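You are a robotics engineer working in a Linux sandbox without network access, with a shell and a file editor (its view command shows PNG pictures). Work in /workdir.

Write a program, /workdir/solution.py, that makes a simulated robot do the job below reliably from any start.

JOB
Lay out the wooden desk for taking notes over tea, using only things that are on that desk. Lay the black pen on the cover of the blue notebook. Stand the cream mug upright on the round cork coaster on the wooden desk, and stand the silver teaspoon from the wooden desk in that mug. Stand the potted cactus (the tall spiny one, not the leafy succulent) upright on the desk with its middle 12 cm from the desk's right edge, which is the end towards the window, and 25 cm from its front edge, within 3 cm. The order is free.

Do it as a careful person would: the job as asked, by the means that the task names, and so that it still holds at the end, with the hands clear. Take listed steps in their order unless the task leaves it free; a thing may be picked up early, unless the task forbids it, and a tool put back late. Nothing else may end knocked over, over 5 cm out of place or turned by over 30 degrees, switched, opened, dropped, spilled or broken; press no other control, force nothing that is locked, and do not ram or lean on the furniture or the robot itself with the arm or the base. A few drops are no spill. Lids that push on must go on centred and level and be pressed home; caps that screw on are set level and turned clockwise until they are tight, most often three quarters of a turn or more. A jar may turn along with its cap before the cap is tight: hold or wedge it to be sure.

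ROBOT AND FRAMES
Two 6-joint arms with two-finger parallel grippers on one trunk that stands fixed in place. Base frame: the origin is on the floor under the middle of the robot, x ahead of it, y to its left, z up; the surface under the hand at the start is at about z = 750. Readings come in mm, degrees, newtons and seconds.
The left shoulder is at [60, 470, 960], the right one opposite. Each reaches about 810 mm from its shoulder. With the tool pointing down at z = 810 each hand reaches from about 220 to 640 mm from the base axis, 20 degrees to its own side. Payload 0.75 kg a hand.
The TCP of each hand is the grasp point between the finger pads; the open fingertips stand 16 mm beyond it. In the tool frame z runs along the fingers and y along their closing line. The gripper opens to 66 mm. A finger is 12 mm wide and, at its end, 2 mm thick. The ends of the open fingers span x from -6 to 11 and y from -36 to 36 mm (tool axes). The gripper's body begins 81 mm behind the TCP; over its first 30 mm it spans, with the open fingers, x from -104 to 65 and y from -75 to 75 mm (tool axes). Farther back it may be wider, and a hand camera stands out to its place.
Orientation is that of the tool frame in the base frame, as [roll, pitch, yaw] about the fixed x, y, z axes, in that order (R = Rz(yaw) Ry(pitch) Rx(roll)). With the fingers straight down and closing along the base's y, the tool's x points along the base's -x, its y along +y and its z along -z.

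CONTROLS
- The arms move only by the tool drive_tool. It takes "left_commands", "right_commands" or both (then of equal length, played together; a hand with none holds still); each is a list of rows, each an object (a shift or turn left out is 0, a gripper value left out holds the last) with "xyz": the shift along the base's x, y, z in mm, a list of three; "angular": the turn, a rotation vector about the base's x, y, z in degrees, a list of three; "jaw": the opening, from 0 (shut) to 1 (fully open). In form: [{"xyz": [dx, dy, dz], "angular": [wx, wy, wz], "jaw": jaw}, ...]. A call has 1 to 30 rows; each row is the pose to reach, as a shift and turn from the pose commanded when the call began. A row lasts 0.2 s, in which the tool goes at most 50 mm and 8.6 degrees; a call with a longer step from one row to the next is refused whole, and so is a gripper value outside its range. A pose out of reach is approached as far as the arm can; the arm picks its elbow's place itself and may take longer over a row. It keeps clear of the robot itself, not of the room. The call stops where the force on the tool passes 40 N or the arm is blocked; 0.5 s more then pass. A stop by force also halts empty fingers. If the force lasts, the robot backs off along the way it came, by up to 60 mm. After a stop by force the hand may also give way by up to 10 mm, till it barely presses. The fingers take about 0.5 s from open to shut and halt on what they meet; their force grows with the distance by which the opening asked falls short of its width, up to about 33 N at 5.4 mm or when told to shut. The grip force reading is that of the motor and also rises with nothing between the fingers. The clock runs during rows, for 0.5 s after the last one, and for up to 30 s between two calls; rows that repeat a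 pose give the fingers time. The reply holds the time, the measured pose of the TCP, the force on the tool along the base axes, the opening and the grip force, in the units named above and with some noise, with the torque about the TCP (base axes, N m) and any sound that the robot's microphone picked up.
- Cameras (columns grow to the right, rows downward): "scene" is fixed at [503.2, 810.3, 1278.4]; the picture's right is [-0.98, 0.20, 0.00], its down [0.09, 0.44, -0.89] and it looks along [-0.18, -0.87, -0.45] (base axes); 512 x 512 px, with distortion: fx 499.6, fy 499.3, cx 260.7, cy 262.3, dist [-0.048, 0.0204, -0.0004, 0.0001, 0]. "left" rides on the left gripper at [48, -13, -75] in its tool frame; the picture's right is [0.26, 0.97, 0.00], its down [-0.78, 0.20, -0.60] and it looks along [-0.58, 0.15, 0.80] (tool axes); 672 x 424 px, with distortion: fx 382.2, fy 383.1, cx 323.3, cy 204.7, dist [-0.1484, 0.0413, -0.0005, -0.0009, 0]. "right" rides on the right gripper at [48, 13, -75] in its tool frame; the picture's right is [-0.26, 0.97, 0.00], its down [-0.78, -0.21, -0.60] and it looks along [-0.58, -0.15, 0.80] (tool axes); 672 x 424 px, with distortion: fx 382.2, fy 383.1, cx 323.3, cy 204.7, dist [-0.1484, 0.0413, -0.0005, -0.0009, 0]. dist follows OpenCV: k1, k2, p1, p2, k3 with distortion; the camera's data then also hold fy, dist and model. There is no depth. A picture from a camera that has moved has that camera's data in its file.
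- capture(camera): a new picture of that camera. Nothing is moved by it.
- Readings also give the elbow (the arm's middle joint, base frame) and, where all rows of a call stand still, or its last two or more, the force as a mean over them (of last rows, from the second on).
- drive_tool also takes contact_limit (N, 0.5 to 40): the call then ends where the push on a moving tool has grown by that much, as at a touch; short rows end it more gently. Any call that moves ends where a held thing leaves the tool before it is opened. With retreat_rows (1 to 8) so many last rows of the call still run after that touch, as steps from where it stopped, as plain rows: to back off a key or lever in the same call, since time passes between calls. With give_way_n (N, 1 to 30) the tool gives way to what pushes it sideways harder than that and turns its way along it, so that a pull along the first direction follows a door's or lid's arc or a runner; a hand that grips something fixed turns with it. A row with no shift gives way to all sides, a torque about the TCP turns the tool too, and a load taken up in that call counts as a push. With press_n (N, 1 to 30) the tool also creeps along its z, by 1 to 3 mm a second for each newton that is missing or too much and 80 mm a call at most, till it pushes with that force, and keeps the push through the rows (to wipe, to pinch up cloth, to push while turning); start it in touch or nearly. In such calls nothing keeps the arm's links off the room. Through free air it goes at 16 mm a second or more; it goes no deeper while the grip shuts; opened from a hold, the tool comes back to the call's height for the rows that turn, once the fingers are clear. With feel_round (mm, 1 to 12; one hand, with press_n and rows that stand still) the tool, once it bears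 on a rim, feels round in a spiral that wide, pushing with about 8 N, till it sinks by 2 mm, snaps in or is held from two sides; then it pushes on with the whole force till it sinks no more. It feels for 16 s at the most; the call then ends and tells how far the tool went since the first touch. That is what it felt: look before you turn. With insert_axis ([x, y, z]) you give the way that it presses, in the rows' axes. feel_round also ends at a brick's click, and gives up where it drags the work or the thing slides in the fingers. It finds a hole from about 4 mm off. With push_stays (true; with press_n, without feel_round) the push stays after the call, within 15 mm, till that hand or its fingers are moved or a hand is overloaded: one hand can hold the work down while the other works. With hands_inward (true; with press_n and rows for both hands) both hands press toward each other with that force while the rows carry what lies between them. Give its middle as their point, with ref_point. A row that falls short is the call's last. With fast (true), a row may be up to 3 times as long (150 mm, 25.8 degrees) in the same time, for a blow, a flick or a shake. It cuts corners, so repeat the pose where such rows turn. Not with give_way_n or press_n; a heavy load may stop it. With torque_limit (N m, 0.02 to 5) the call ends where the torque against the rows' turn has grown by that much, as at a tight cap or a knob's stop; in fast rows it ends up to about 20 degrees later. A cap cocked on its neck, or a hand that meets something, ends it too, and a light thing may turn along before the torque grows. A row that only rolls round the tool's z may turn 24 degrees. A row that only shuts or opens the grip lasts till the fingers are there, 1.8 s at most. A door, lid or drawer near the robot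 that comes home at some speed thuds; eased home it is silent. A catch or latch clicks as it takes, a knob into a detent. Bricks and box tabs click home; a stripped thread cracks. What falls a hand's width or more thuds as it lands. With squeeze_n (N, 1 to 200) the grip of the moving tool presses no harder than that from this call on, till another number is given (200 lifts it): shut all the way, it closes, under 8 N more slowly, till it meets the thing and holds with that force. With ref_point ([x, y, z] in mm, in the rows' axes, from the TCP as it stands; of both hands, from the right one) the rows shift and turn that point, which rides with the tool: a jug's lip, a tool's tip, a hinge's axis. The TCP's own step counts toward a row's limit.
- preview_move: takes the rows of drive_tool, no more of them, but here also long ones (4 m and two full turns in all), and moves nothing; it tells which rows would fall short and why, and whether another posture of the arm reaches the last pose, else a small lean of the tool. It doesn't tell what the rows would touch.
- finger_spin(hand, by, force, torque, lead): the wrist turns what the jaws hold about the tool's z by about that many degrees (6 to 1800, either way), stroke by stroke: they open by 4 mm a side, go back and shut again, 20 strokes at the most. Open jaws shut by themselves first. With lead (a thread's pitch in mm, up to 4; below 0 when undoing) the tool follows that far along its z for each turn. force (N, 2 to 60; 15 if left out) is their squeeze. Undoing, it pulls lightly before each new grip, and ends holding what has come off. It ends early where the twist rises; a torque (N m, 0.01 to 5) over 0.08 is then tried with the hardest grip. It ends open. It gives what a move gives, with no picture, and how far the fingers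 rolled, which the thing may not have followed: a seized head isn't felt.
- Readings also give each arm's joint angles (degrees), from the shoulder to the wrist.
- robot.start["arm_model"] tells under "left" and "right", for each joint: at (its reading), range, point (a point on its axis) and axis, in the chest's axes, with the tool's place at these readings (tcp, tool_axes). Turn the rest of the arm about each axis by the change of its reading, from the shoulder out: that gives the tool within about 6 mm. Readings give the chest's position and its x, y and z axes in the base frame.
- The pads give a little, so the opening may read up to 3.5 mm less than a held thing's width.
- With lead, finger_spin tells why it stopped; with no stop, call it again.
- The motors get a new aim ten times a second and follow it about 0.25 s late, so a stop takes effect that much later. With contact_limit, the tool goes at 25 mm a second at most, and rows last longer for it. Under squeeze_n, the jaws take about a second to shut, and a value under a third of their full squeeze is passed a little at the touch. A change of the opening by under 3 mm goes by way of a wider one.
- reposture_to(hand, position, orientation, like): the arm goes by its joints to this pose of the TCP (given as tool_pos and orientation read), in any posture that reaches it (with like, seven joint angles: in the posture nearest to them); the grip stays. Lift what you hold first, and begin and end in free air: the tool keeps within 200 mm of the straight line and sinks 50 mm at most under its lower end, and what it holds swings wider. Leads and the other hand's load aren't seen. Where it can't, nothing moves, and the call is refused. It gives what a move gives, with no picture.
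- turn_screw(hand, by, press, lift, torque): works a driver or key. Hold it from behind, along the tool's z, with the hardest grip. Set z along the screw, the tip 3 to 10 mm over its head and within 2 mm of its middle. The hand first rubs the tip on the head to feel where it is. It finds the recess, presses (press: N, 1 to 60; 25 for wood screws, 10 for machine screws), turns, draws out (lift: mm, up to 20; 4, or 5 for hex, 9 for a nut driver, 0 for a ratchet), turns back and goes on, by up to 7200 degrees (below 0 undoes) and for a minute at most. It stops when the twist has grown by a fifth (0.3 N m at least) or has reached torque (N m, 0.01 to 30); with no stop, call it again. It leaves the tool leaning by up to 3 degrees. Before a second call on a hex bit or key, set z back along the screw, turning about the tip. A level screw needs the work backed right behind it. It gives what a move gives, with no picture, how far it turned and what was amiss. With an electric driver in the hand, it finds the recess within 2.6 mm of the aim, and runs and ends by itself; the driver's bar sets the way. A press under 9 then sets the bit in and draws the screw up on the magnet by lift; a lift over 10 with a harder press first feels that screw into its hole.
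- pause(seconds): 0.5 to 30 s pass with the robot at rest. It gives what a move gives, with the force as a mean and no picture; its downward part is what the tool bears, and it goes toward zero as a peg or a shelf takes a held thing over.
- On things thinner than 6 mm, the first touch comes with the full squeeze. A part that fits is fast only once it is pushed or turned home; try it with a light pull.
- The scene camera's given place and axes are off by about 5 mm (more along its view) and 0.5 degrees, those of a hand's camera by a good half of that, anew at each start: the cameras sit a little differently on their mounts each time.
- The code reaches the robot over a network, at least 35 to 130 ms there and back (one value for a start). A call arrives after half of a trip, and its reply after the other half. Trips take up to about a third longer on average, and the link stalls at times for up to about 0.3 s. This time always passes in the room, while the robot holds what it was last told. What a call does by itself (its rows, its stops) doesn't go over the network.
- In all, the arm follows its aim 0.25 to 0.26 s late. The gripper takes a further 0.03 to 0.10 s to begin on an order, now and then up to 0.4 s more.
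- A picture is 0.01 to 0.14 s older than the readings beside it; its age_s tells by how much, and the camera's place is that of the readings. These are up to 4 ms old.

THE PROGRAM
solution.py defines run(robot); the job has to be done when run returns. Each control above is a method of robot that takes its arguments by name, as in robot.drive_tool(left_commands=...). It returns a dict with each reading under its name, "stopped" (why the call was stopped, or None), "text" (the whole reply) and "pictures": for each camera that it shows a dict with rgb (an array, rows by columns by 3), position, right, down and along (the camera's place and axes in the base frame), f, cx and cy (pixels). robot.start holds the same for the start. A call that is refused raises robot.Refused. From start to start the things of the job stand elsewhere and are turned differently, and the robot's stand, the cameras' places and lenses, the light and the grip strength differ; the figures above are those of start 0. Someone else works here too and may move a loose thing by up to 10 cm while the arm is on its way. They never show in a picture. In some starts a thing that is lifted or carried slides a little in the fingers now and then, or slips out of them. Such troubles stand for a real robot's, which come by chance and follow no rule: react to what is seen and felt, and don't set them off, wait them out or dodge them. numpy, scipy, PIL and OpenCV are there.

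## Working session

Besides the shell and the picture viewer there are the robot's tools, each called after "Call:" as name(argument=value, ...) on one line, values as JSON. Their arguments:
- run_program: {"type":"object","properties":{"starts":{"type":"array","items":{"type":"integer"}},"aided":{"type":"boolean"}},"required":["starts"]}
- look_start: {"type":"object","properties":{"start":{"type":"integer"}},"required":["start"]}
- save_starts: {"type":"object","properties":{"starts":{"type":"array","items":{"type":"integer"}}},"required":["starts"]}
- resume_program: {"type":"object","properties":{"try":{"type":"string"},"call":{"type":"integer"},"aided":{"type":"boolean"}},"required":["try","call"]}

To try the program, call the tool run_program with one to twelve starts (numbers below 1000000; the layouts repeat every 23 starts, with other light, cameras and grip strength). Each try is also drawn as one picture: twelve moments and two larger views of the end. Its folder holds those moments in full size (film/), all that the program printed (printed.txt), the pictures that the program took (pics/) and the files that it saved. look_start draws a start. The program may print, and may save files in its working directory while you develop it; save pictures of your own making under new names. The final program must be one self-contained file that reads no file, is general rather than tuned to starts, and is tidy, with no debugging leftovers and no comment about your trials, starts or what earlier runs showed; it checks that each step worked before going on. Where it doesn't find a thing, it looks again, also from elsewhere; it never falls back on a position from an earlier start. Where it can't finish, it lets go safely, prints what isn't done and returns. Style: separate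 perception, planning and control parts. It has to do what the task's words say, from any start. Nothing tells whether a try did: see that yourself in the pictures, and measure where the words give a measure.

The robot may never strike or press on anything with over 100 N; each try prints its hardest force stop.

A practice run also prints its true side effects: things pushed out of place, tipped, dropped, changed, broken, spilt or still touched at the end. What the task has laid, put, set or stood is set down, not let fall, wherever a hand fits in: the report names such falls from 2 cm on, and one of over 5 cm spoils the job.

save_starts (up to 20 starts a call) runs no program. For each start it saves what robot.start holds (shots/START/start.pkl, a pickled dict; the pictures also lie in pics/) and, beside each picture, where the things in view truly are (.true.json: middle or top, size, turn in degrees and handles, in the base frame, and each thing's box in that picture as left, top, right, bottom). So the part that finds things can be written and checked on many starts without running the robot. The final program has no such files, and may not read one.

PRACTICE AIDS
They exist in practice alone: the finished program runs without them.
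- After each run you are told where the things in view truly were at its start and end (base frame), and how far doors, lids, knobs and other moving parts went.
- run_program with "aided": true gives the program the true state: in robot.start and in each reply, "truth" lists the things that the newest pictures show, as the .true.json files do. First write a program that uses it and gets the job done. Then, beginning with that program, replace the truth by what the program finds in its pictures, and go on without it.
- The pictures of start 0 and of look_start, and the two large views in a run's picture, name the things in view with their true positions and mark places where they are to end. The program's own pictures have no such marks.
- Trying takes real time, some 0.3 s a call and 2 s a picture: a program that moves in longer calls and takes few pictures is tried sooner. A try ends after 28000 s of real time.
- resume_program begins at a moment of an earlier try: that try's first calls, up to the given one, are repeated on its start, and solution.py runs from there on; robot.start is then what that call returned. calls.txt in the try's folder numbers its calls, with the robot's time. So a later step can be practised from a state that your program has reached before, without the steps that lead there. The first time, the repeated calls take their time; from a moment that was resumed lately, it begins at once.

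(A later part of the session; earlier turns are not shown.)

```bash
cd /workdir && cat src/p4_room.py
```

```text
# ======================================================================================================
# Perception: the desk and what else stands on it
# ======================================================================================================

DESK_GRID = Grid((-60, -760), (940, 640), 2.0)


class Desk:
    """The desk top: a frame at its front right corner, x along the right edge and y along the front edge."""

    DEPTH = 720.0

    def __init__(self, pose, edges_seen):
        self.pose, self.edges_seen = pose, edges_seen

    def local(self, places):
        return (np.asarray(places)[..., :2] - self.pose[:2, 3]) @ self.pose[:2, :2]

    def holds(self, places, margin=0.0):
        local = self.local(places)
        return (local > margin).all(-1) & (local[..., 0] < self.DEPTH - margin)

    def point(self, from_front, from_right):
        return transform(self.pose, [[from_front, from_right, 0]])[0]


def desk_surface(grains):
    """Points at which several views agree on the grain, which lie on the desk, and the direction across the grain."""
    total, squares = sum(g.texture for g in grains), sum(g.texture ** 2 for g in grains)
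    count = sum(g.mask.astype(np.float32) for g in grains)
    agreement = blur((total ** 2 - squares) / np.maximum(count * (count - 1), 1), 5)
    agreed = cv2.morphologyEx(np.uint8(agreement > 0.3), cv2.MORPH_OPEN, np.ones((25, 25), np.uint8)) > 0
    slopes = np.stack([slope[agreed] for slope in np.gradient(total)])
    across = np.linalg.eigh(slopes @ slopes.T)[1][:, 1]
    return Calibration.GRID.place(np.argwhere(agreed)), np.arctan2(*(across * np.sign(across[0]))[::-1])


def edge_step(sights, pose, axis, offsets):
    """How sharply the wood ends at lines that lie at offsets along one axis of a frame, and how much of each is seen."""
    along = np.arange(0, 700, 4.0)
    local = np.zeros((len(offsets), len(along), 3))
    local[..., axis], local[..., 1 - axis] = offsets[:, None], along
    total, count = np.zeros(local.shape[:2]), np.zeros(local.shape[:2])
    for sight in sights:
        over_desk = (sight.view.eye - pose[:3, 3]) @ pose[:3, axis] > offsets[:, None] - 20
        inner, outer = [sight.view.project(transform(pose, local) + d * pose[:3, axis]) for d in (4, -4)]
        jump = sight.view.sample(sight.shades, inner) - sight.view.sample(sight.shades, outer)
        shown = sight.shows(inner) & sight.shows(outer) & over_desk
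        total += shown * np.clip(jump @ [-0.15, 1, 0.5], -0.25, 0.25)
        count += shown
    seen = np.sum(count > 0, 1)
    return np.sum(total / np.maximum(count, 1), 1) / (seen + 12), seen * 4.0


def find_desk(grains, sights):
    """Finds the front and right edges as the lines, just outside the grain that was seen, at which the wood ends."""
    points, rough_yaw = desk_surface(grains)
    if len(points) < 20000:
        return None
    fits = []
    for yaw in rough_yaw + rad(np.arange(-3, 3.1, 0.4)):
        axes = turn(2, yaw)[:2, :2]
        pose = upright(*axes @ np.percentile(points[::20] @ axes, 0.2, axis=0), yaw)
        edges = []
        for axis in (0, 1):
            offsets = np.arange(-130, 16, 2.0)
            steps = np.convolve(edge_step(sights, pose, axis, offsets)[0], [0.3, 0.4, 0.3], "same")
            edges.append((steps.max(), offsets[steps.argmax()] if steps.max() > 0.05 else 0.0))
        (front, x), (right, y) = edges
        fits.append((front + right, pose @ frame(origin=(x, y, 0)), (front, right)))
    _, pose, steps = max(fits, key=lambda fit: fit[0])
    note("desk", pose[:2, 3], np.degrees(yaw_of(pose)), steps)
    beyond = [edge_step(sights, pose, axis, np.array([-28.0]))[1][0] for axis in (0, 1)]
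    return Desk(pose, [step > 0.05 and length > 80 for step, length in zip(steps, beyond)])


def screen_layers(sight):
    """Three images of a view: where a screen is lit, where none is, and the pattern on the screen."""
    glow = ramp(sight.shades[..., 1], -0.12, -0.25) * ramp(sight.shades[..., 0], 4.2, 4.6) * ramp(sight.shades[..., 2], 0, -0.06)
    lit = cv2.morphologyEx(np.uint8(glow > 0.5), cv2.MORPH_OPEN, np.ones((5, 5), np.uint8))
    lit, clear = cv2.morphologyEx(lit, cv2.MORPH_CLOSE, np.ones((31, 31), np.uint8)) > 0, sight.view.clear > 0
    lit, unlit = np.float32(lit & clear), np.float32(~lit & clear)

    def smooth(image, sigma):
        return blur(image * lit, sigma) / (blur(lit, sigma) + 1e-4)

    pattern = smooth(sight.shades[..., 0], 3) - smooth(sight.shades[..., 0], 16)
    return cv2.merge([lit, unlit, lit * pattern / np.sqrt(smooth(pattern ** 2, 20) + 1e-3)])


class ScreenPlane:
    """What the views show on an upright plane, which is the yz plane of a pose."""

    STEP, HALF_LENGTH, LOW, HIGH = 8.0, 720, 110, 350

    def __init__(self, layers, pose):
        self.pose, self.along = pose, np.arange(-self.HALF_LENGTH, self.HALF_LENGTH, self.STEP)
        origin, shape = transform(pose, [(0, -self.HALF_LENGTH, self.LOW)])[0], (int((self.HIGH - self.LOW) / self.STEP), len(self.along))
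        flats = [view.on_plane(image, origin, self.STEP * UP, self.STEP * pose[:3, 1], shape)
                 for view, image in layers if (origin - view.eye) @ pose[:3, 0] > 40]
        flats = np.array(flats + [np.zeros(shape + (3,), np.float32)])
        self.lit, self.unlit, pattern = np.moveaxis(flats.sum(0), -1, 0)
        self.pairs = np.sum(self.lit * (self.lit - 1 + 2 * self.unlit), 0)
        self.agreed = np.sum(pattern ** 2 - np.sum(flats[..., 2] ** 2, 0), 0)
        self.agreement = self.agreed.sum() / (self.pairs.sum() + 800)

    def middle(self):
        return np.average(self.along, weights=np.maximum(self.agreed, 1e-6))

    def ends(self):
        """How far the screen may go to each side: up to where the views show that it does not."""
        dark = self.along[self.unlit.sum(0) > 3 * self.lit.sum(0) + 8]
        return dark[dark < self.middle()].max(initial=-self.HALF_LENGTH), dark[dark > self.middle()].min(initial=self.HALF_LENGTH)


def find_monitor(sights, desk):
    """The monitor, as a slab on the upright plane on which the views agree about the screen's picture; or None."""
    layers = [(sight.view, screen_layers(sight)) for sight in sights]
    layers = [(view, image) for view, image in layers if image[..., 0].sum() > 1500]
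    pivot = desk.pose @ frame(origin=(250, 400, 0))
    for yaws, offsets in ((np.arange(-76, 77, 4), np.arange(80, 600, 12)), (np.arange(-4, 4.1), np.arange(-12, 13, 3))):
        yaw, offset = combinations(rad(yaws), offsets)
        planes = (ScreenPlane(layers, pose) for pose in pivot @ frame(turn(2, yaw)) @ upright(offset, 0, z=0))
        best = max(planes, key=lambda plane: plane.agreement)
        pivot = best.pose @ frame(origin=(0, best.middle(), 0))
    note("monitor", len(layers), round(best.agreement, 2), round(best.pairs.sum()), desk.local(transform(best.pose, [(0, e, 0) for e in best.ends()])).round().ravel())
    if best.agreement < 0.35:
        return None
    right, left = best.ends()
    return Thing("monitor", best.pose, [block("blue", (-6, right - 12, 58), (34, left + 12, 385))])


def clutter_distances(sights, desk):
    """For each cell of the desk grid, the distance to the nearest part of the desk that something unknown covers."""
    wood, views = mosaic(sights, "wood", DESK_GRID, DESK_Z)
    covered = np.uint8((wood < 0.03) & (views > 0) & desk.holds(DESK_GRID.places()))
    covered = cv2.morphologyEx(covered, cv2.MORPH_OPEN, np.ones((15, 15), np.uint8))
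    return cv2.distanceTransform(1 - covered, cv2.DIST_L2, 5) * DESK_GRID.step


class Scene:
    """What is known of the desk and the things on it; it is kept up to date from pictures."""

    GOOD_SCORE, GOOD_SUPPORT = 0.3, 0.42

    def __init__(self):
        self.desk = self.monitor = self.clutter = None
        self.things = {}

    def fixtures(self):
        return [self.monitor] if self.monitor else []

    def surface_under(self, name, place):
        """Height of what a thing rests on at a place."""
        notebook, coaster = self.things.get("notebook"), self.things.get("coaster")
        if notebook and name != "notebook" and (np.abs(transform(inverse(notebook.pose), [place])[0, :2]) < (77, 105)).all():
            return DESK_Z + NOTEBOOK_HEIGHT
        if coaster and name not in ("coaster", "notebook") and norm((place - coaster.place)[:2]) < 50:
            return DESK_Z + COASTER_HEIGHT
        return DESK_Z

    def spoon_stands(self):
        return "spoon" in self.things and self.things["spoon"].pose[2, 0] < -0.5

    def _prepare(self, sights, name):
        """Leaves out of the sights whatever could hide the named thing or be taken for it."""
        others = [thing for other, thing in self.things.items() if other not in (name, "notebook", "coaster")]
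        for sight in sights:
            sight.leave_out(others + self.fixtures())

    def _search_desk(self, name, sights):
        self._prepare(sights, name)
        grid = Grid((150, -620), (860, 480), 2.0 if name in THIN else 3.0)
        found = candidates(name, sights, grid, self.desk.holds)
        note("search", name, [(t.place.round(), round(t.score, 2), round(t.support, 2), round(t.seen, 2)) for t in found])
        return [thing for thing in found if thing.score > self.GOOD_SCORE]

    def take_stock(self, sights):
        """Searches the whole desk for the things that are not known."""
        for name in ("mug", "cactus", "notebook", "coaster"):
            if name not in self.things:
                self.things.update({name: thing for thing in self._search_desk(name, sights)[:1]})
        thin = [self._search_desk(name, sights) + [None] for name in THIN if name not in self.things]
        choices = [[thing for thing in choice if thing] for choice in itertools.product(*thin)]
        apart = [c for c in choices if len(c) < 2 or abs(transform(inverse(c[0].pose), [c[1].place])[0, 1]) > 8
                 or norm(c[0].place - c[1].place) > 70]
        self.things.update({thing.name: thing for thing in max(apart, key=lambda c: sum(thing.score for thing in c))})

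    def map_clutter(self, sights):
        for sight in sights:
            sight.leave_out(list(self.things.values()) + self.fixtures())
        self.clutter = clutter_distances(sights, self.desk)

    def relocate(self, name, sights, reach=125):
        """Looks for a thing round its last known place; tells whether it was found."""
        if name != "spoon" or "mug" not in self.things:
            return self._relocate_resting(name, sights, reach)
        if norm((self.things[name].place - self.things["mug"].place)[:2]) < MUG_RADIUS + 20 and self._find_spoon_in_mug(sights):
            return True
        return self._relocate_resting(name, sights, reach)

    def _relocate_resting(self, name, sights, reach):
        last = self.things[name]
        self._prepare(sights, name)
        half = reach + max(np.abs(part.points).max() for part in last.parts) + 15
        grid, z = Grid(last.place[:2] - half, last.place[:2] + half, 2.0), self.surface_under(name, last.place)

        def allowed(places):
            return self.desk.holds(places) & (norm(places - last.place[:2]) < reach)

        for _ in range(2):
            found = candidates(name, sights, grid, allowed, z, upright(*last.place[:2], yaw_of(last.pose), z))
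            note("relocate", name, last.place.round(), [(t.place.round(1), round(t.score, 2), round(t.support, 2), round(t.seen, 2)) for t in found])
            found = [thing for thing in found if thing.score > self.GOOD_SCORE
                     or norm(thing.place - last.place) < 12 and thing.support > self.GOOD_SUPPORT and thing.seen > 0.25]
            if not found:
                return False
            tried, z = z, self.surface_under(name, found[0].place)
            if z == tried:
                break
        self.things[name] = found[0]
        return True

    def _find_spoon_in_mug(self, sights):
        for sight in sights:
            sight.leave_out(self.fixtures())
        spoon = find_spoon_in(self.things["mug"], sights)
        note("standing spoon", spoon.place, spoon.support, spoon.seen)
        if spoon.support > self.GOOD_SUPPORT:
            self.things["spoon"] = spoon
        return spoon.support > self.GOOD_SUPPORT

    def confirm(self, name, sights):
        """Trims a thing's pose by a close view that shows part of it; tells whether it is still there."""
        self._prepare(sights, name)
        last = self.things[name]
        fit = fit_outline(last, sights)
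        note("confirm", name, fit.place - last.place, np.degrees(yaw_of(fit.pose @ inverse(last.pose))).round(1), round(fit.support, 2), round(fit.seen, 2))
        if name in THIN:
            fit.pose = fit.pose @ frame(origin=((last.place - fit.place) @ fit.pose[:3, 0], 0, 0))
        if fit.support > self.GOOD_SUPPORT:
            self.things[name] = fit
        return fit.support > self.GOOD_SUPPORT

    def find_held(self, name, tool, sights):
        """Updates the pose of a thing in the fingers; tells whether the pictures show it there."""
        self._prepare(sights, name)
        fit = find_in_grip(self.things[name], tool, sights)
        if fit.score > self.GOOD_SUPPORT:
            self.things[name] = fit
        return fit.score > self.GOOD_SUPPORT

    def gone_from_place(self, names, sights):
        """Those of the things that the pictures show not to be where they were."""
        gone = []
        for name in names:
            if name == "spoon" and self.spoon_stands():
                continue
            self._prepare(sights, name)
            fit = fit_outline(self.things[name], sights)
            if fit.seen > 0.6 and fit.support < 0.33:
                note("gone", name, fit.support, fit.seen)
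                gone.append(name)
        return gone
```

```bash
cd /workdir && cat src/p5_plan.py
```

```text
# ======================================================================================================
# Planning: free space, ways through it, places to look from
# ======================================================================================================

ALOFT_Z = DESK_Z + 150
BODY_SPHERES = np.array([(x, y, -89, 15) for x in (-9, 9) for y in (-62, -31, 0, 31, 62)]
                        + [(50, y, -81, 16) for y in (-13, 13)] + [(-85, y, -118, 27) for y in (-8, 8)]
                        + [(-52, 0, -120, 20), (-16, 0, -118, 28), (0, 0, -145, 34), (0, 0, -175, 34), (0, 0, -200, 38)], float)
FINGER_SPHERES = 24


def other_hand(hand):
    return HANDS[1 - HANDS.index(hand)]


def hand_spheres(gap):
    """The fingers and then the rest of the hand as spheres (x, y, z, radius) in the tool frame."""
    z, edge, side = combinations((15, 5, -9, -27, -47, -67), (0, 1), (-1, 1))
    share = np.minimum((FINGERTIP - z) / 63, 1)
    radius = 1 + 13 * share
    x = np.where(edge, 8 + 7 * share, -1 - 12 * share)
    return np.vstack([np.stack([x, side * (gap / 2 + radius), z, radius], -1), BODY_SPHERES])


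def arm_spheres(model, joints, gap=FULL_GAP):
    """The hand and the forearm as spheres in the base frame, for an array of joint vectors."""
    elbow, wrist, tool = model.chain(joints)
    hand, shares = hand_spheres(gap), np.linspace(0.17, 1, 6)[:, None]
    centres = np.concatenate([transform(tool, hand[:, :3]), wrist[..., None, :] + shares * (elbow - wrist)[..., None, :]], -2)
    radii = np.broadcast_to(np.r_[hand[:, 3], [40] * len(shares)], centres.shape[:-1])
    return np.concatenate([centres, radii[..., None]], -1)


def body_points(name):
    """Points that fill a thing, in its own frame."""
    clouds = []
    for part in SHAPES[name]:
        low, high = part.points.min(0), part.points.max(0)
        if part.is_round:
            clouds += [ring(high[0], z, 12) for z in np.linspace(low[2], high[2], 3)]
        else:
            clouds.append(np.stack(combinations(*[np.linspace(a, b, int((b - a) / 25) + 2) for a, b in zip(low, high)]), -1))
    return np.vstack(clouds)


def slab_distance(sideways, upward):
    return np.hypot(np.maximum(sideways, 0), np.maximum(upward, 0)) + np.minimum(np.maximum(sideways, upward), 0)


def part_distance(points, pose, part):
    """Distance of points from the box or cylinder round a part."""
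    low, high = part.points.min(0), part.points.max(0)
    local = np.abs((points - pose[:3, 3]) @ pose[:3, :3] - (low + high) / 2)
    x, y, z = np.moveaxis(local - (high - low) / 2, -1, 0)
    return slab_distance(norm(local[..., :2]) - high[0] if part.is_round else slab_distance(x, y), z) - part.fringe


def workable(joints, margin=rad(4)):
    """Whether joint vectors keep off the joints' stops, the stretched elbow and the straight wrist."""
    low = np.maximum(JOINT_RANGE[0], rad([-120, -104, 27, -175, 11, -175]))
    with np.errstate(invalid="ignore"):
        return ((joints > low + margin) & (joints < JOINT_RANGE[1] - margin)).all(-1)


def travel(a, b):
    return norm((a - b) * [1.5, 1.5, 1.2, 0.8, 0.8, 0.5])


def joint_line(start, end):
    return np.linspace(start, end, int(np.abs(end - start).max() / rad(1.5)) + 2)


def pose_line(start, end):
    spin = turn_between(start, end)
    shares = np.linspace(0, 1, int(max(norm(end[:3, 3] - start[:3, 3]) / 6, norm(spin) / rad(2))) + 2)[:, None]
    return frame(Rotation.from_rotvec(shares * spin).as_matrix() @ start[:3, :3],
                 start[:3, 3] + shares * (end[:3, 3] - start[:3, 3]))


TRUNK = [Thing("trunk", np.eye(4), [block("grey", TRUNK_LOW, TRUNK_HIGH)])] + [
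    Thing("trunk", upright(*SHOULDER[hand][:2]), [lathe("grey", [(100, 83), (100, 105)]), lathe("grey", [(75, 83), (75, 290)])])
    for hand in HANDS]
Load = namedtuple("Load", "name pose")


class Space:
    """The room that one arm has: the desk, all that stands on it, the trunk and the other arm."""

    def __init__(self, hand, model, scene, others, load=None):
        self.hand, self.model, self.scene, self.others, self.load = hand, model, scene, others, load
        self.obstacles = TRUNK + scene.fixtures() + list(scene.things.values())
        if scene.monitor is None:
            self.obstacles.append(Thing("unseen", np.eye(4), [block("grey", (540, -900, 0), (1500, 900, 1300))]))

    def carrying(self, load):
        space = copy.copy(self)
        space.load = load
        return space

    def without(self, name):
        space = self.carrying(None)
        space.obstacles = [thing for thing in self.obstacles if thing.name != name]
        return space

    def supposing(self, thing):
        scene = copy.copy(self.scene)
        scene.things = {**scene.things, thing.name: thing}
        return Space(self.hand, self.model, scene, self.others)

    def _distances(self, points):
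        """For each piece of the surroundings, its name and the distance of the points from it."""
        yield "desk", points[..., 2] - DESK_Z
        if self.scene.clutter is not None:
            cells = np.clip(DESK_GRID.cell(points), 0, np.array(DESK_GRID.shape) - 1).astype(int)
            yield "clutter", slab_distance(self.scene.clutter[cells[..., 0], cells[..., 1]], points[..., 2] - DESK_Z - 48)
        for thing in self.obstacles:
            for index, part in enumerate(thing.parts):
                yield (thing.name, index), part_distance(points, thing.pose, part)

    def room_round(self, points, ignore=()):
        """Least distance of each cloud of points from what is on and round the desk."""
        return np.min([free.min(-1) for name, free in self._distances(points) if name != "desk" and name[0] not in ignore], 0)

    @staticmethod
    def _sphere_distance(points, spheres):
        squares = np.sum(points ** 2, -1)[..., None] + np.sum(spheres[:, :3] ** 2, -1) - 2 * points @ spheres[:, :3].T
        return np.min(np.sqrt(np.maximum(squares, 0)) - spheres[:, 3], -1)

    def clearance(self, joints, gap=FULL_GAP, touch=(), load=None):
        """Least free distance round the arm and its load; the fingers and the load may meet what is named in touch."""
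        load, good = load or self.load, workable(joints, rad(1))
        spheres = arm_spheres(self.model, np.where(good[..., None], joints, 0), gap)
        points, radii = spheres[..., :3], spheres[..., 3]
        body = slice(FINGER_SPHERES, radii.shape[-1])
        least = np.min(self._sphere_distance(points[..., ::2, :], self.others) - radii[..., ::2], -1) - 35
        if load:
            carried = transform(self.model.pose(np.nan_to_num(joints)) @ load.pose, body_points(load.name))
            points, radii = np.concatenate([points, carried], -2), np.concatenate([radii, 0 * carried[..., 0]], -1)
        for name, distance in self._distances(points):
            if not (load and name[0] == load.name):
                free = distance - radii
                least = np.minimum(least, np.min(free[..., body] if name in touch or name[0] in touch else free, -1))
        return np.where(good, least, -np.inf)

    def straight(self, start, pose):
        """Joint path on which the tool goes straight to a pose, or None."""
        return self.through(pose_line(self.model.pose(start), pose))

    def through(self, poses):
        path = self.model.solve(poses)
        return path if workable(path, rad(-2)).all() and np.abs(np.diff(path, axis=0)).max() < rad(14) else None

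    def is_free(self, path, gap, margin=18.0):
        """Whether a path keeps the margin, or as much of it as its tight ends allow."""
        if path is None:
            return False
        free = self.clearance(path, gap)
        gone = np.r_[0, np.cumsum(norm(np.diff(self.model.pose(path)[:, :3, 3], axis=0)))]
        needed = np.minimum(free[0] + 0.12 * gone, free[-1] + 0.12 * (gone[-1] - gone)) - 4
        return bool(np.all(free >= np.minimum(needed, margin)))

    def _lowest(self, joints, gap):
        spheres = arm_spheres(self.model, joints, gap)
        lowest = np.min(spheres[..., 2] - spheres[..., 3], -1)
        if self.load:
            carried = transform(self.model.pose(joints) @ self.load.pose, body_points(self.load.name))
            lowest = np.minimum(lowest, carried[..., 2].min(-1))
        return lowest

    def climb(self, joints, gap, height=ALOFT_Z):
        """Joint path that takes the hand above a height without turning it, or None."""
        rise, pose = height - self._lowest(joints, gap), self.model.pose(joints)
        if rise < 5:
            return joints[None]
        inward = unit((SHOULDER[self.hand] - pose[:3, 3]) * [1, 1, 0])
        for aside in [np.zeros(3), 30 * inward, 70 * inward, *ring(50, 0, 8)]:
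            path = self.straight(joints, shifted(pose, rise * UP + aside))
            if self.is_free(path, gap, 10):
                return path
        return None

    def route(self, start, end, gap=FULL_GAP, height=ALOFT_Z):
        """Joint path that climbs to a height, crosses and comes down again, or None."""
        up, down = self.climb(start, gap, height), self.climb(end, gap, height)
        up, down = start[None] if up is None else up, end[None] if down is None else down
        a, b, random = up[-1], down[-1], np.random.default_rng(0)
        tucks = [rad([0, -t, t * bend, 0, 0, 0]) for t in (0, 6, 14, 25, 40) for bend in (0, 0.8)]
        detours = [(tuck, tuck) for tuck in tucks[1:]] + list(rad(random.normal([0, -15, 5, 0, 0, 0], 20, (60, 2, 6))))
        for first, second in detours:
            stops = [a, 0.75 * a + 0.25 * b + first, 0.25 * a + 0.75 * b + second, b]
            path = np.vstack([joint_line(p, q) for p, q in zip(stops, stops[1:])])
            lowest = self._lowest(path, gap)
            if lowest.min() > min(height, lowest[0], lowest[-1]) - 12 and self.is_free(path, gap, 25):
                return np.vstack([up, path, down[::-1]])
        return None

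    def level_route(self, start, end, gap):
        """Joint path on which the tool only turns about the vertical, as low as is safe, or None."""
        first, last = self.model.pose(start), self.model.pose(end)
        yaw = yaw_of(last @ inverse(first))
        inward = unit((SHOULDER[self.hand] - (first[:3, 3] + last[:3, 3]) / 2) * [1, 1, 0])
        shares = np.linspace(0, 1, 70)
        bulge = np.minimum(np.minimum(shares, 1 - shares) * 4, 1)[:, None]
        for rise, aside, spin in itertools.product((0, 40, 85, 125), (0, 60, -60, 130, -130), (yaw, yaw - 2 * np.pi * np.sign(yaw))):
            for turning in (shares, ramp(shares, 0.4, 1), ramp(shares, 0, 0.6)):
                places = first[:3, 3] + shares[:, None] * (last - first)[:3, 3] + rise * UP + bulge * aside * inward
                across = frame(turn(2, spin * turning) @ first[:3, :3], places)
                path = self.through(np.vstack([pose_line(first, across[0]), across, pose_line(across[-1], last)]))
                if self.is_free(path, gap, 14):
                    return path
        return None

    def viewpoints(self, sample, mount, points, near, distance, elevation, seen_from=(), ignore=(), blockers=None,
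                   height=ALOFT_Z):
        """Postures from which the hand's camera shows the points, best first; sample is any view of that camera."""
        random, count, middle = np.random.default_rng(1), 9000, points.mean(0)
        axes = tool_axes(random.uniform(-np.pi, np.pi, count), rad(55) * random.random(count), random.uniform(-np.pi, np.pi, count))
        aims = unit(np.c_[random.uniform(-0.1, 0.1, count), random.uniform(-0.28, 0.12, count), np.ones(count)])
        rays = np.einsum("nij,nj->ni", axes @ mount[:3, :3], aims)
        ranges = distance * random.uniform(0.85, 1.9, count)
        cameras = frame(axes @ mount[:3, :3], middle - rays * ranges[:, None])
        joints = self.model.solve(cameras @ inverse(mount))
        cost = 2 * ranges / distance + 0.7 * travel(joints, near) + (np.arcsin(-rays[:, 2]) - elevation) ** 2 * 6
        for eye in seen_from:
            cost += 4 * ramp(rays @ unit(middle - eye), 0.75, 1)
        pick = np.flatnonzero(workable(joints, rad(8)))
        pick = pick[self._lowest(joints[pick], FULL_GAP) > height - 5]
        pick = pick[np.argsort(cost[pick])[:900]]
        pick = np.concatenate([some[self.clearance(joints[some]) > 25] for some in np.array_split(pick, 12)])
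        if not len(pick):
            return joints[pick]
        shown = sample.sample(sample.clear, sample.project(transform(sample.pose @ inverse(cameras[pick]), points))) > 250
        lines = points[:, None] + (cameras[pick, None, None, :3, 3] - points[:, None]) * np.linspace(0.04, 0.9, 20)[:, None]
        for name, free in self._distances(lines):
            if name not in ("desk", "clutter") and name[0] not in ignore:
                shown &= free.min(-1) > 2
        for line, flags in zip(np.moveaxis(lines, 1, 0), shown.T):
            flags &= self._sphere_distance(line, self.others if blockers is None else blockers).min(-1) > 8
        order = np.argsort(cost[pick] - 8 * shown.mean(1))
        return joints[pick[order[shown.mean(1)[order] > 0.25]]]


# ======================================================================================================
# Planning: grasps and places
# ======================================================================================================

Options = namedtuple("Options", "poses costs")
Handling = namedtuple("Handling", "open_gap held_gap release_gap back_off lift press touch")
HANDLING = {
    "pen": Handling(28, 10, 24, 65, 30, 2.0, ("desk", "clutter", "pen")),
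    "spoon": Handling(24, 6, 20, 65, 30, 3.0, ("desk", "clutter", "spoon")),
    "mug": Handling(30, 8, 26, 65, 25, 0.0, ("desk", "clutter", ("mug", 0))),
    "cactus": Handling(FULL_GAP, 58, FULL_GAP, 65, 25, 0.0, ("desk", "clutter", ("cactus", 0))),
}
Pick = namedtuple("Pick", "hand grasp hover lifts put cost")
Put = namedtuple("Put", "goal release above away cost")
AWKWARD = 5.5


def flat_grasps(thing):
    """Tool poses that pinch a pen or a spoon's handle with the fingertips down on what it lies on."""
    is_spoon = thing.name == "spoon"
    along, tilt, lean, roll = combinations((-52, -44, -36, -28) if is_spoon else (-30, -15, 0, 15, 30),
                                           rad(np.arange(-40, 41, 10)), rad([-24, -12, 0, 12, 24]), (0, np.pi))
    axes = turn(0, lean) @ tool_axes(0.0, tilt, roll)
    tips = transform(frame(axes), [(-2.1, 0, FINGERTIP), (8.9, 0, FINGERTIP)])
    lowest = tips[np.arange(len(tips)), tips[..., 2].argmin(1)]
    pinch = np.c_[(lowest + tips.mean(1))[:, :2] / 2, lowest[:, 2]]
    origins = np.c_[along, 4 * np.tan(lean), 5 * np.abs(np.sin(lean))] - pinch
    if is_spoon:
        costs = np.abs(along + 40) / 30 + np.abs(tilt - rad(25)) * 1.5 + np.abs(lean) * 10
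    else:
        costs = np.abs(along) / 30 + np.abs(tilt) * 2 + np.abs(lean) * 5
    return Options(thing.pose @ frame(axes, origins), costs)


def mug_grasps(mug):
    """Tool poses that pinch the mug's wall from above, leaning along the wall."""
    around, tilt, roll = combinations(rad(np.arange(45, 316, 15)), rad(np.arange(-50, 51, 10)), (0, np.pi))
    axes = tool_axes(np.pi / 2, tilt, roll)
    on_rim = np.c_[np.full(len(tilt), MUG_RADIUS - 3), -7 * np.sin(tilt), np.full(len(tilt), MUG_HEIGHT)]
    poses = frame(turn(2, around)) @ frame(axes, on_rim) @ frame(origin=(-2.5, 0, 16))
    return Options(mug.pose @ poses, tilt ** 2 * 3 + 0.3 * np.abs(np.sin(around)))


def pot_grasps(cactus):
    """Tool poses that take the cactus by its pot, well under the rim, with the fingers closing level."""
    heading, tilt, roll, z = combinations(rad(np.arange(0, 360, 10)), rad(np.arange(20, 66, 7.5)), (0, np.pi), (33, 40, 47))
    poses = cactus.pose @ frame(tool_axes(heading, tilt, roll), z[:, None] * UP) @ frame(origin=(-3, 0, 2))
    level = np.abs(poses[:, 2, 1]) < 0.1
    return Options(poses[level], ((tilt - rad(50)) ** 2 * 4 + (z - 33) / 12)[level])


GRASPS = {"pen": flat_grasps, "spoon": flat_grasps, "mug": mug_grasps, "cactus": pot_grasps}
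TARGET = {"pen": "notebook", "mug": "coaster", "spoon": "mug", "cactus": None}
CACTUS_FROM_FRONT, CACTUS_FROM_RIGHT = 250.0, 120.0


def final_places(name, scene):
    """The poses in which a thing may be let go to do its part of the job."""
    target, yaws = scene.things.get(TARGET[name]), rad(np.arange(0, 360, 15))
    if name == "pen":
        x, y, yaw = combinations((-30, 0, 30), (0,), yaws)
        overhang = np.abs(x) + 71 * np.abs(np.cos(yaw))
        keep = overhang < 64
        return Options((target.pose @ upright(x, y, yaw, NOTEBOOK_HEIGHT))[keep], (overhang / 60)[keep] ** 2)
    if name == "mug":
        return Options(upright(*target.place[:2], yaws, DESK_Z + COASTER_HEIGHT), np.zeros(len(yaws)))
    if name == "spoon":
        heading, lean = combinations(yaws, rad([8, 14, 20]))
        return Options(spoon_poses_in(target, heading, lean, 42 * np.tan(lean), MUG_FLOOR + 2), np.abs(lean - rad(18)) * 3)
    x, y, yaw = combinations((-12, 0, 12), (-12, 0, 12), yaws)
    goal = scene.desk.point(CACTUS_FROM_FRONT, CACTUS_FROM_RIGHT)
    return Options(upright(goal[0] + x, goal[1] + y, yaw), np.hypot(x, y) / 3)


def is_done(name, scene):
    """Whether a thing is, as far as is known, where the job wants it."""
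    thing, target = scene.things.get(name), scene.things.get(TARGET[name])
    if thing is None or TARGET[name] and target is None:
        return False
    if name == "pen":
        ends = transform(inverse(target.pose) @ thing.pose, [(-66, 0, 0), (66, 0, 0)])
        return bool((np.abs(ends[:, :2]) < (77, 105)).all())
    if name == "spoon":
        return scene.spoon_stands() and norm((thing.place - target.place)[:2]) < MUG_RADIUS
    goal = target.place if target else scene.desk.point(CACTUS_FROM_FRONT, CACTUS_FROM_RIGHT)
    return thing.is_upright and norm((thing.place - goal)[:2]) < (11 if target else 20)


def tightness(clearance):
    """Cost of passing this close to something."""
    return np.where(clearance < 3, np.inf, 3 * (1 - np.clip(clearance, 0, 25) / 25) ** 2)


def strain(joints):
    """Cost of postures near the ends of the arm's range."""
    cost = ramp(joints[..., 2], rad(55), rad(30)) + ramp(joints[..., 4], rad(35), rad(14))
    return np.where(workable(joints), np.nan_to_num(cost), np.inf)


def backed_off(poses, distance):
    return poses @ frame(origin=(0, 0, -distance))


def clearance_from_rim(mug, tools, gap):
    """How far the fingers, at these tool poses, stay from the mug's rim."""
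    fingers = hand_spheres(gap)[:FINGER_SPHERES]
    fingers = np.vstack([fingers, (fingers[4:] + fingers[:-4]) / 2])
    centres = transform(tools, fingers[:, :3]) - mug.place
    wall = np.abs(norm(centres[..., :2]) - MUG_RADIUS + MUG_WALL / 2) - MUG_WALL / 2
    return np.min(slab_distance(wall, centres[..., 2] - MUG_HEIGHT) - fingers[:, 3], -1)


def plan_puts(space, name, holds, starts, base_costs, places):
    """Ways to set a thing down, best first, as (index of the hold, Put); holds are its poses in the tool frame."""
    handling, model = HANDLING[name], space.model
    release = places.poses @ inverse(holds)[:, None]
    joints = model.solve(release)
    costs = base_costs[:, None] + places.costs + strain(joints) + 0.5 * np.nan_to_num(travel(joints, starts[:, None]))
    order = np.argsort(costs, axis=None)[:min(np.isfinite(costs).sum(), 2400)]
    into_mug = places.poses[0, 2, 0] < -0.5
    touch = ("desk", ("mug", 0) if into_mug else TARGET[name] if places.poses[0, 2, 3] > DESK_Z + 1 else None)
    for first in range(0, len(order), 400):
        i, j = np.unravel_index(order[first:first + 400], costs.shape)
        poses, load = release[i, j], Load(name, holds[i])
        if into_mug:
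            tips = transform(places.poses[j], [SPOON_TIP])[:, 0]
            above = shifted(poses, space.scene.things["mug"].place + (MUG_HEIGHT + 18) * UP - tips)
            away = shifted(backed_off(poses, 35), 25 * UP)
        else:
            above, away = shifted(poses, handling.lift * UP), backed_off(poses, handling.back_off)
        free = [space.clearance(joints[i, j], handling.release_gap, touch, load),
                space.clearance(model.solve(above), handling.held_gap, touch, load),
                space.without(name).clearance(model.solve(away), FULL_GAP)]
        if into_mug:
            free.append(clearance_from_rim(space.scene.things["mug"], poses, handling.release_gap) + 6)
        total = costs[i, j] + tightness(np.min(free, 0)) + strain(model.solve(above)) + 0.5 * strain(model.solve(away))
        for k in np.argsort(total)[:np.isfinite(total).sum()]:
            yield i[k], Put(places.poses[j[k]], poses[k], above[k], away[k], total[k])


def carry_path(space, start, put):
    """Joint path that takes the load to the pose above its place, or None."""
    gap, end = HANDLING[space.load.name].held_gap, space.model.solve(put.above)
    if space.straight(end, put.release) is None:
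        return None
    stays_level = (put.above @ inverse(space.model.pose(start)))[2, 2] > 0.9
    path = space.level_route(start, end, gap) if stays_level or space.load.name not in THIN else None
    if path is None and (space.load.name in THIN or not stays_level):
        path = space.route(start, end, gap, DESK_Z + 40)
    return path


def lift_shifts(space, name):
    """The shifts by which a thing is raised, and on the way drawn out from under what overhangs it."""
    points, lift = transform(space.scene.things[name].pose, body_points(name)), HANDLING[name].lift * UP
    asides = np.vstack([np.zeros(3)] + [ring(radius, 0, 16) for radius in (15, 30, 50)])
    room = space.room_round(points + (asides + lift)[:, None], (name, "notebook", "coaster"))
    aside = asides[np.argmax(np.minimum(room, 14) - 0.1 * norm(asides))]
    return [10 * UP, aside + 8 * UP, aside + lift] if aside.any() else [12 * UP, lift]


def plan_pick(space, name, places, near):
    """The best grasp of a thing by one arm from which it can be brought to one of the places, or None."""
    thing, handling, model = space.scene.things[name], HANDLING[name], space.model
    (grasps, costs), lifts = GRASPS[name](thing), lift_shifts(space, name)
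    stages = [grasps, backed_off(grasps, handling.back_off / 2), backed_off(grasps, handling.back_off), shifted(grasps, lifts[-1])]
    stages = model.solve(np.array(stages))
    costs = costs + strain(stages).max(0)
    grasps, (at, halfway, hover, lifted), costs = grasps[costs < np.inf], stages[:, costs < np.inf], costs[costs < np.inf]
    if not len(costs):
        return None
    holds = inverse(grasps) @ thing.pose
    touch = handling.touch + (("notebook", "coaster") if thing.place[2] > DESK_Z + 1 else ())
    free = [space.clearance(at, handling.open_gap, touch), space.clearance(halfway, handling.open_gap, touch),
            space.clearance(hover), space.clearance(lifted, handling.held_gap, touch, Load(name, holds))]
    costs = costs + tightness(np.min(free, 0)) + 0.4 * travel(hover, near)
    failures = np.zeros(len(costs))
    for i, put in plan_puts(space, name, holds, lifted, costs, places):
        if failures[i] >= 3:
            continue
        if space.straight(hover[i], grasps[i]) is not None:
            if carry_path(space.carrying(Load(name, holds[i])), lifted[i], put) is not None:
                return Pick(space.hand, grasps[i], hover[i], lifts, put, put.cost)
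        failures[i] += 1
        if failures.sum() > 24:
            break
    return None


def best_pick(spaces, name, places, postures):
    """The best pick by any of the arms, which stand at these postures; or None."""
    picks = [plan_pick(space, name, places, postures[space.hand]) for space in spaces]
    return min(filter(None, picks), key=lambda pick: pick.cost, default=None)


def free_places(space, name, near):
    """Poses on bare desk round a place, at which a thing may be put down for the time being."""
    x, y, yaw = combinations(np.arange(-200, 201, 50), np.arange(-250, 251, 50), rad(np.arange(0, 360, 45)))
    poses = upright(near[0] + x, near[1] + y, yaw)
    points = transform(poses, body_points(name))
    room = space.room_round(points, (name,))
    keep = (room > 20) & space.scene.desk.holds(points, 40).all(-1)
    return Options(poses[keep], (np.hypot(x, y) / 120 + 2 * ramp(room, 70, 20))[keep])


def halfway_places(spaces, name, places, postures):
    """Free places from which a thing is easier to bring to its final place than from where it is."""
    scene = spaces[0].scene
    poses, costs = free_places(spaces[0], name, scene.things[name].place)
    nearest = np.argsort(costs + np.random.default_rng(0).uniform(0, 1.2, len(costs)))[:36]
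    onward = np.full(len(poses), np.inf)
    for index in nearest:
        pick = best_pick([space.supposing(Thing(name, poses[index])) for space in spaces], name, places, postures)
        onward[index] = pick.cost if pick else np.inf
    keep = onward < min(onward.min() + 1.5, AWKWARD)
    return Options(poses[keep], onward[keep] - onward.min()) if keep.any() else None
```

```bash
cd /workdir && cat src/p6_control.py src/p7_look.py
```

```text
# ======================================================================================================
# Control
# ======================================================================================================

class Trouble(Exception):
    """A step did not work out."""


class Arms:
    """Drives the soft joints along joint paths, leading each joint by the lag that it has shown in that direction."""

    START_LAG = rad([0, 0.9, 0.3, 0, 0, 0])
    USUAL_LAG = rad([[-0.2, 0.05, -0.25, -0.3, -0.4, -0.3], [0.2, 2.5, 0.9, 0.3, 0.4, 0.3]])

    def __init__(self, robot):
        self.robot, self.reply = robot, robot.start
        self.commanded = {hand: self.joints(hand) - self.START_LAG for hand in HANDS}
        self.lag = {hand: self.USUAL_LAG.copy() for hand in HANDS}

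    def joints(self, hand):
        return NOMINAL_ARM[hand].solve(read_pose(self.reply, hand))

    def gap(self, hand):
        return self.reply[hand + "_finger_gap"]

    def _drive(self, commands, gaps=None, **limits):
        """Sends joint commands as rows, one for each; raises Trouble where the robot stops short."""
        count = max(len(c) for c in commands.values())
        for first in range(0, count, 30):
            rows = {}
            for hand, joints in commands.items():
                joints = joints[np.minimum(np.arange(first, min(first + 30, count)), len(joints) - 1)]
                start, poses = NOMINAL_ARM[hand].pose(self.commanded[hand]), NOMINAL_ARM[hand].pose(joints)
                jaw = {"jaw": float(np.clip(gaps[hand] / FULL_GAP, 0, 1))} if gaps and hand in gaps else {}
                rows[hand + "_commands"] = [{"xyz": (pose - start)[:3, 3].tolist(),
                                             "angular": np.degrees(turn_between(start, pose)).tolist(), **jaw} for pose in poses]
            try:
                self.reply = self.robot.drive_tool(**rows, **limits)
            except self.robot.Refused as refusal:
                raise Trouble(f"a move was refused: {refusal}") from refusal
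            for hand, joints in commands.items():
                self.commanded[hand] = self.joints(hand) if self.reply["stopped"] else joints[min(first + 30, len(joints)) - 1]
            if self.reply["stopped"]:
                raise Trouble(self.reply["stopped"].split(";")[0])

    def _commands(self, hand, path, speed):
        """Joint commands, one a row, that take the arm along a path, and the way each joint runs at its end."""
        now = self.joints(hand)
        path = np.vstack([now, path])
        poses = NOMINAL_ARM[hand].pose(path)
        steps = np.max([norm(np.diff(poses[:, :3, 3], axis=0)) / (0.2 * speed),
                        norm(turn_between(poses[:-1], poses[1:])) / rad(7), np.abs(np.diff(path, axis=0)).max(1) / rad(9)], 0)
        clock = np.r_[0, np.cumsum(steps + 1e-9)]
        paces = np.ones(int(np.ceil(clock[-1])) + 1)
        paces[[0, -1]] = 0.5
        stops = np.stack([np.interp(np.cumsum(paces) / paces.sum() * clock[-1], clock, joint) for joint in path.T], -1)
        commands, turning_point, running = [self.commanded[hand]], now, np.zeros(6)
        for stop in stops:
            moved = np.abs(stop - turning_point) > rad([0.06, 0.06, 0.08, 0.25, 0.2, 0.4])
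            running = np.where(moved, np.sign(stop - turning_point), running)
            turning_point = np.where(moved, stop, turning_point)
            command = np.where(running == 0, commands[0], stop - np.where(running > 0, *self.lag[hand]))
            before, after = NOMINAL_ARM[hand].pose(np.array([commands[-1], command]))
            pieces = int(max(norm((after - before)[:3, 3]) / 47, norm(turn_between(before, after)) / rad(8.2))) + 1
            commands.extend(np.linspace(commands[-1], command, pieces + 1)[1:])
        return np.array(commands[1:] + commands[-1:]), running

    def follow(self, paths, speed=200.0, gaps=None, may_touch=False, **limits):
        """Moves one arm or both along joint paths, and learns from how far each joint stays behind in free air."""
        plans = {hand: self._commands(hand, path, speed) for hand, path in paths.items()}
        self._drive({hand: commands for hand, (commands, _) in plans.items()}, gaps, **limits)
        for hand, (_, running) in plans.items():
            lag = self.joints(hand) - self.commanded[hand]
            note("  moved", hand, "miss", (NOMINAL_ARM[hand].pose(self.joints(hand)) - NOMINAL_ARM[hand].pose(paths[hand][-1]))[:3, 3], "run", running.astype(int), "lag", np.degrees(lag), "F", self.reply[hand + "_force"], "REACH" * ("out of reach" in self.reply["text"]))
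            if not may_touch:
                lag = np.clip(lag, self.USUAL_LAG - rad(1.5), self.USUAL_LAG + rad(2))
                self.lag[hand] = np.where([running > 0, running < 0], lag, self.lag[hand])

    def set_gap(self, hand, gap, rows=3):
        self._drive({hand: np.tile(self.commanded[hand], (rows, 1))}, {hand: gap})

    def relax(self, hand):
        """Aims the joints at where they are, so that the arm neither presses nor creeps."""
        self._drive({hand: np.linspace(self.commanded[hand], self.joints(hand) - self.lag[hand].mean(0), 3)[1:]})


REST = ((330, -440, 1080), (20, 0, 0))


def posture(hand, station):
    """Joint vector for a station that is given for the right hand as place and (heading, tilt, roll) in degrees."""
    mirror = 1 if hand == "right" else -1
    place, angles = np.multiply(station[0], (1, mirror, 1)), rad(station[1]) * (mirror, 1, mirror)
    return NOMINAL_ARM[hand].solve(frame(tool_axes(*angles), place))


class Rig:
    """The calibrated arms in the room, with what they hold."""

    def __init__(self, robot, calibration, scene):
        self.arms, self.calibration, self.scene = Arms(robot), calibration, scene
        self.loads = dict.fromkeys(HANDS)

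    def tool(self, hand):
        return self.calibration.arm(hand).pose(self.arms.joints(hand))

    def spheres(self, hand, joints=None):
        joints = self.arms.joints(hand) if joints is None else joints
        return arm_spheres(self.calibration.arm(hand), joints, self.arms.gap(hand))

    def space(self, hand, other_joints=None):
        others = self.spheres(other_hand(hand), other_joints)
        return Space(hand, self.calibration.arm(hand), self.scene, others, self.loads[hand])

    def held(self, hand):
        """The thing in a hand, where the hand has taken it."""
        load = self.loads[hand]
        return Thing(load.name, self.tool(hand) @ load.pose)

    def grips(self, hand):
        """Whether the fingers stand as far apart as their load should hold them."""
        expected = HANDLING[self.loads[hand].name].held_gap
        return max(expected - 20, 0.6) < self.arms.gap(hand) < expected + 7

    def go(self, hand, joints):
        """Takes a hand to a posture by a free way; tells whether there was one."""
        path = self.space(hand).route(self.arms.joints(hand), joints, self.arms.gap(hand))
        if path is not None:
            self.arms.follow({hand: path})
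        return path is not None

    def rest(self, hand):
        return travel(self.arms.joints(hand), posture(hand, REST)) < 0.15 or self.go(hand, posture(hand, REST))

    def slide(self, hand, pose, speed=60.0, gap=None, **manner):
        """Moves the tool straight to a pose, and tells by how much it misses it."""
        path = self.space(hand).straight(self.arms.joints(hand), pose)
        if path is None:
            raise Trouble("the arm cannot go straight on")
        self.arms.follow({hand: path}, speed, None if gap is None else {hand: gap}, **manner)
        return (self.tool(hand) - pose)[:3, 3]

    def settle(self, hand, pose, tolerance=1.2):
        """Corrects the tool's place in free air till the readings show it at a pose."""
        for _ in range(4):
            if norm((self.tool(hand) - pose)[:3, 3]) < tolerance:
                return
            self.slide(hand, pose)


# ======================================================================================================
# The job: looking
# ======================================================================================================

SURVEY = [((420, -430, 1020), (20, 15, -130)), ((350, -440, 1140), (85, -25, -20)), ((400, -320, 1100), (-5, 10, -100)),
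          ((360, -300, 1040), (20, 20, 0)), ((420, -150, 1100), (35, 15, 100)), ((280, -190, 1110), (-10, -30, 0)),
          ((310, -160, 1070), (0, -10, -30))]


def key_points(thing):
    """A few points that a picture of the thing should show."""
    points = transform(thing.pose, body_points(thing.name))
    chosen = [points[np.argmax(norm(points - points.mean(0)))]]
    while len(chosen) < 9:
        chosen.append(points[np.argmax(norm(points[:, None] - np.array(chosen)).min(1))])
    return np.array(chosen)


class Lookout:
    """Takes the cameras to where they are needed, and keeps the scene up to date from their pictures."""

    def __init__(self, robot, rig):
        self.robot, self.rig, self.scene, self.calibration = robot, rig, rig.scene, rig.calibration
        self.samples = {hand: self.view_of(hand, robot.start["pictures"][hand], alone=True) for hand in HANDS}

    def view_of(self, camera, picture, alone=False):
        """A calibrated view with the robot's own parts masked."""
        view = View(camera, picture)
        if camera in HANDS:
            view.joints = NOMINAL_ARM[camera].solve(view.stated @ inverse(self.calibration.stated_mount[camera]))
        view.pose = self.calibration.camera_pose(view)
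        for hand in HANDS:
            if hand == camera:
                tool = view.pose @ inverse(self.calibration.mount(hand))
                for side in (-1, 1):
                    view.hide(transform(tool, finger_corners(self.rig.arms.gap(hand), side)), 8 if self.calibration.views else 18)
            elif not alone:
                view.hide_spheres(self.rig.spheres(hand))
        return view

    def photograph(self, camera):
        return self.view_of(camera, self.robot.capture(camera=camera)["pictures"][camera])

    def glance(self, hand, calibrate=True):
        """A sight from where a hand stands."""
        for holder in filter(self.rig.loads.get, HANDS):
            self.scene.things[self.rig.loads[holder].name] = self.rig.held(holder)
        view = self.photograph(hand)
        if calibrate:
            self.calibration.extend(view, list(self.scene.things.values()))
        return Sight(view)

    def look(self, hands, points, distance, elevation, earlier=(), near=None, calibrate=True, **wishes):
        """A sight of some points, from a new side, by the first free hand that can show them; else None."""
        for hand in itertools.filterfalse(self.rig.loads.get, hands):
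            postures = self.rig.space(hand).viewpoints(
                self.samples[hand], self.calibration.mount(hand), points, self.rig.arms.joints(hand) if near is None else near,
                distance, rad(elevation), [sight.view.eye for sight in earlier], **wishes)
            if any(self.rig.go(hand, joints) for joints in postures[:6]):
                return self.glance(hand, calibrate)
        note("no viewpoint", hands, points.mean(0))
        return None

    def nearest_hands(self, place):
        return sorted(HANDS, key=lambda hand: norm(self.rig.tool(hand)[:3, 3] - place) + norm(SHOULDER[hand] - place))

    def survey(self):
        """Looks over the desk from high up, calibrates, and finds the desk and all that is on it."""
        scene, arms = self.scene, self.rig.arms
        views = [self.view_of(hand, self.robot.start["pictures"][hand]) for hand in HANDS]
        for station in SURVEY:
            arms.follow({hand: joint_line(arms.joints(hand), posture(hand, station)) for hand in HANDS})
            views += [self.photograph(camera) for camera in HANDS + ("scene",) * (station == SURVEY[1])]
        arms.follow({hand: joint_line(arms.joints(hand), posture(hand, REST)) for hand in HANDS})
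        self.calibration.learn(views)
        sights = [Sight(view) for view in views if view.camera in HANDS]
        scene.desk = find_desk(self.calibration.grains, sights)
        if scene.desk is None:
            raise Trouble("the wooden desk was not found")
        self.find_monitor(sights)
        scene.take_stock(sights)
        self.calibration.polish(list(scene.things.values()))
        for name in list(scene.things):
            scene.relocate(name, sights, 20)
        scene.map_clutter(sights)
        self.find_edges(sights)

    def find_monitor(self, sights):
        """Finds the monitor, with further looks toward the back of the desk where the sights don't show enough of it."""
        back, extra = transform(self.scene.desk.pose, [(560, y, z) for y in (220, 400, 580) for z in (140, 240)]), []
        self.scene.monitor = find_monitor(sights, self.scene.desk)
        while self.scene.monitor is None and len(extra) < 5:
            sight = self.look(self.nearest_hands(back.mean(0)), back, 380, 25, extra[:-1], calibrate=False, height=DESK_Z + 220)
            if sight is None:
                return
            extra.append(sight)
            self.scene.monitor = find_monitor(sights + extra, self.scene.desk)

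    def find_edges(self, sights):
        """Measures the desk's edges, with low looks under the trunk where that hides one."""
        scene, extra = self.scene, []
        scene.desk = find_desk(self.calibration.grains, sights)
        while not all(scene.desk.edges_seen) and len(extra) < 4:
            across, along = combinations((-80, -50, -20), (20, 90, 160))
            local = (along + 150, across) if scene.desk.edges_seen[0] else (across, along)
            sight = self.look(("right", "left"), transform(scene.desk.pose, np.c_[local[0], local[1], 0 * along]), 300, 15,
                              extra, height=DESK_Z + 30)
            if sight is None:
                return
            extra.append(sight)
            scene.desk = find_desk(self.calibration.grains, sights + extra)

    def locate(self, name, hands=None, near=None):
        """Looks at a thing from close by, then from elsewhere, then all over the desk; tells whether it was found."""
        scene, sights = self.scene, []
        for distance in (230, 330, 420) if name in scene.things else ():
            thing = scene.things[name]
            sight = self.look(hands or self.nearest_hands(thing.place), key_points(thing), distance,
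                              50 if name in ("mug", "cactus") else 62, sights, near, ignore=(name, "notebook", "coaster"))
            if sight:
                sights.append(sight)
                if scene.relocate(name, sights):
                    self.check_bystanders(sights, name)
                    return True
        return self.search(name, sights)

    def search(self, name, sights):
        """Forgets where a thing was, and sweeps the desk for it."""
        self.scene.things.pop(name, None)
        for u, v in ((150, 150), (420, 150), (150, 450), (400, 400), (200, 680), (580, 100)):
            points = self.scene.desk.point(u, v) + ring(110, 0, 8)
            hands = sorted(HANDS, key=lambda hand: norm(SHOULDER[hand] - points.mean(0)))
            self.rig.rest(hands[1])
            sights += filter(None, [self.look(hands, points, 380, 65, calibrate=False, ignore=tuple(SHAPES))])
        self.scene.take_stock(sights)
        return name in self.scene.things

    def check_bystanders(self, sights, *but):
        """Follows up things that the pictures show to have been moved; tells whether there were any."""
        held = [load.name for load in self.rig.loads.values() if load]
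        gone = self.scene.gone_from_place([name for name in self.scene.things if name not in held + list(but)], sights)
        return any([self.scene.relocate(name, sights) for name in gone])

    def check_hold(self, hand, sights):
        """Takes note of how a thing now hangs in a hand; tells whether the pictures show it."""
        name, tool = self.rig.loads[hand].name, self.rig.tool(hand)
        self.scene.things[name] = self.rig.held(hand)
        found = self.scene.find_held(name, tool, sights)
        self.rig.loads[hand] = Load(name, inverse(tool) @ self.scene.things[name].pose)
        return found

    def watch(self, hand, target):
        """Looks, also with the free hand, at a load and at the target under it; tells whether the target was found."""
        names = [name for name in (self.rig.loads[hand].name, target) if name]
        sights = [self.glance(hand)]
        points = np.vstack([key_points(self.scene.things[name]) for name in names])
        for distance in (270, 340, 420):
            sights += filter(None, [self.look([other_hand(hand)], points, distance, 38, sights, ignore=names, height=DESK_Z + 110)])
            self.check_hold(hand, sights)
            if target is None or self.scene.relocate(target, sights):
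                self.check_bystanders(sights[1:], target)
                return True
        return False
```

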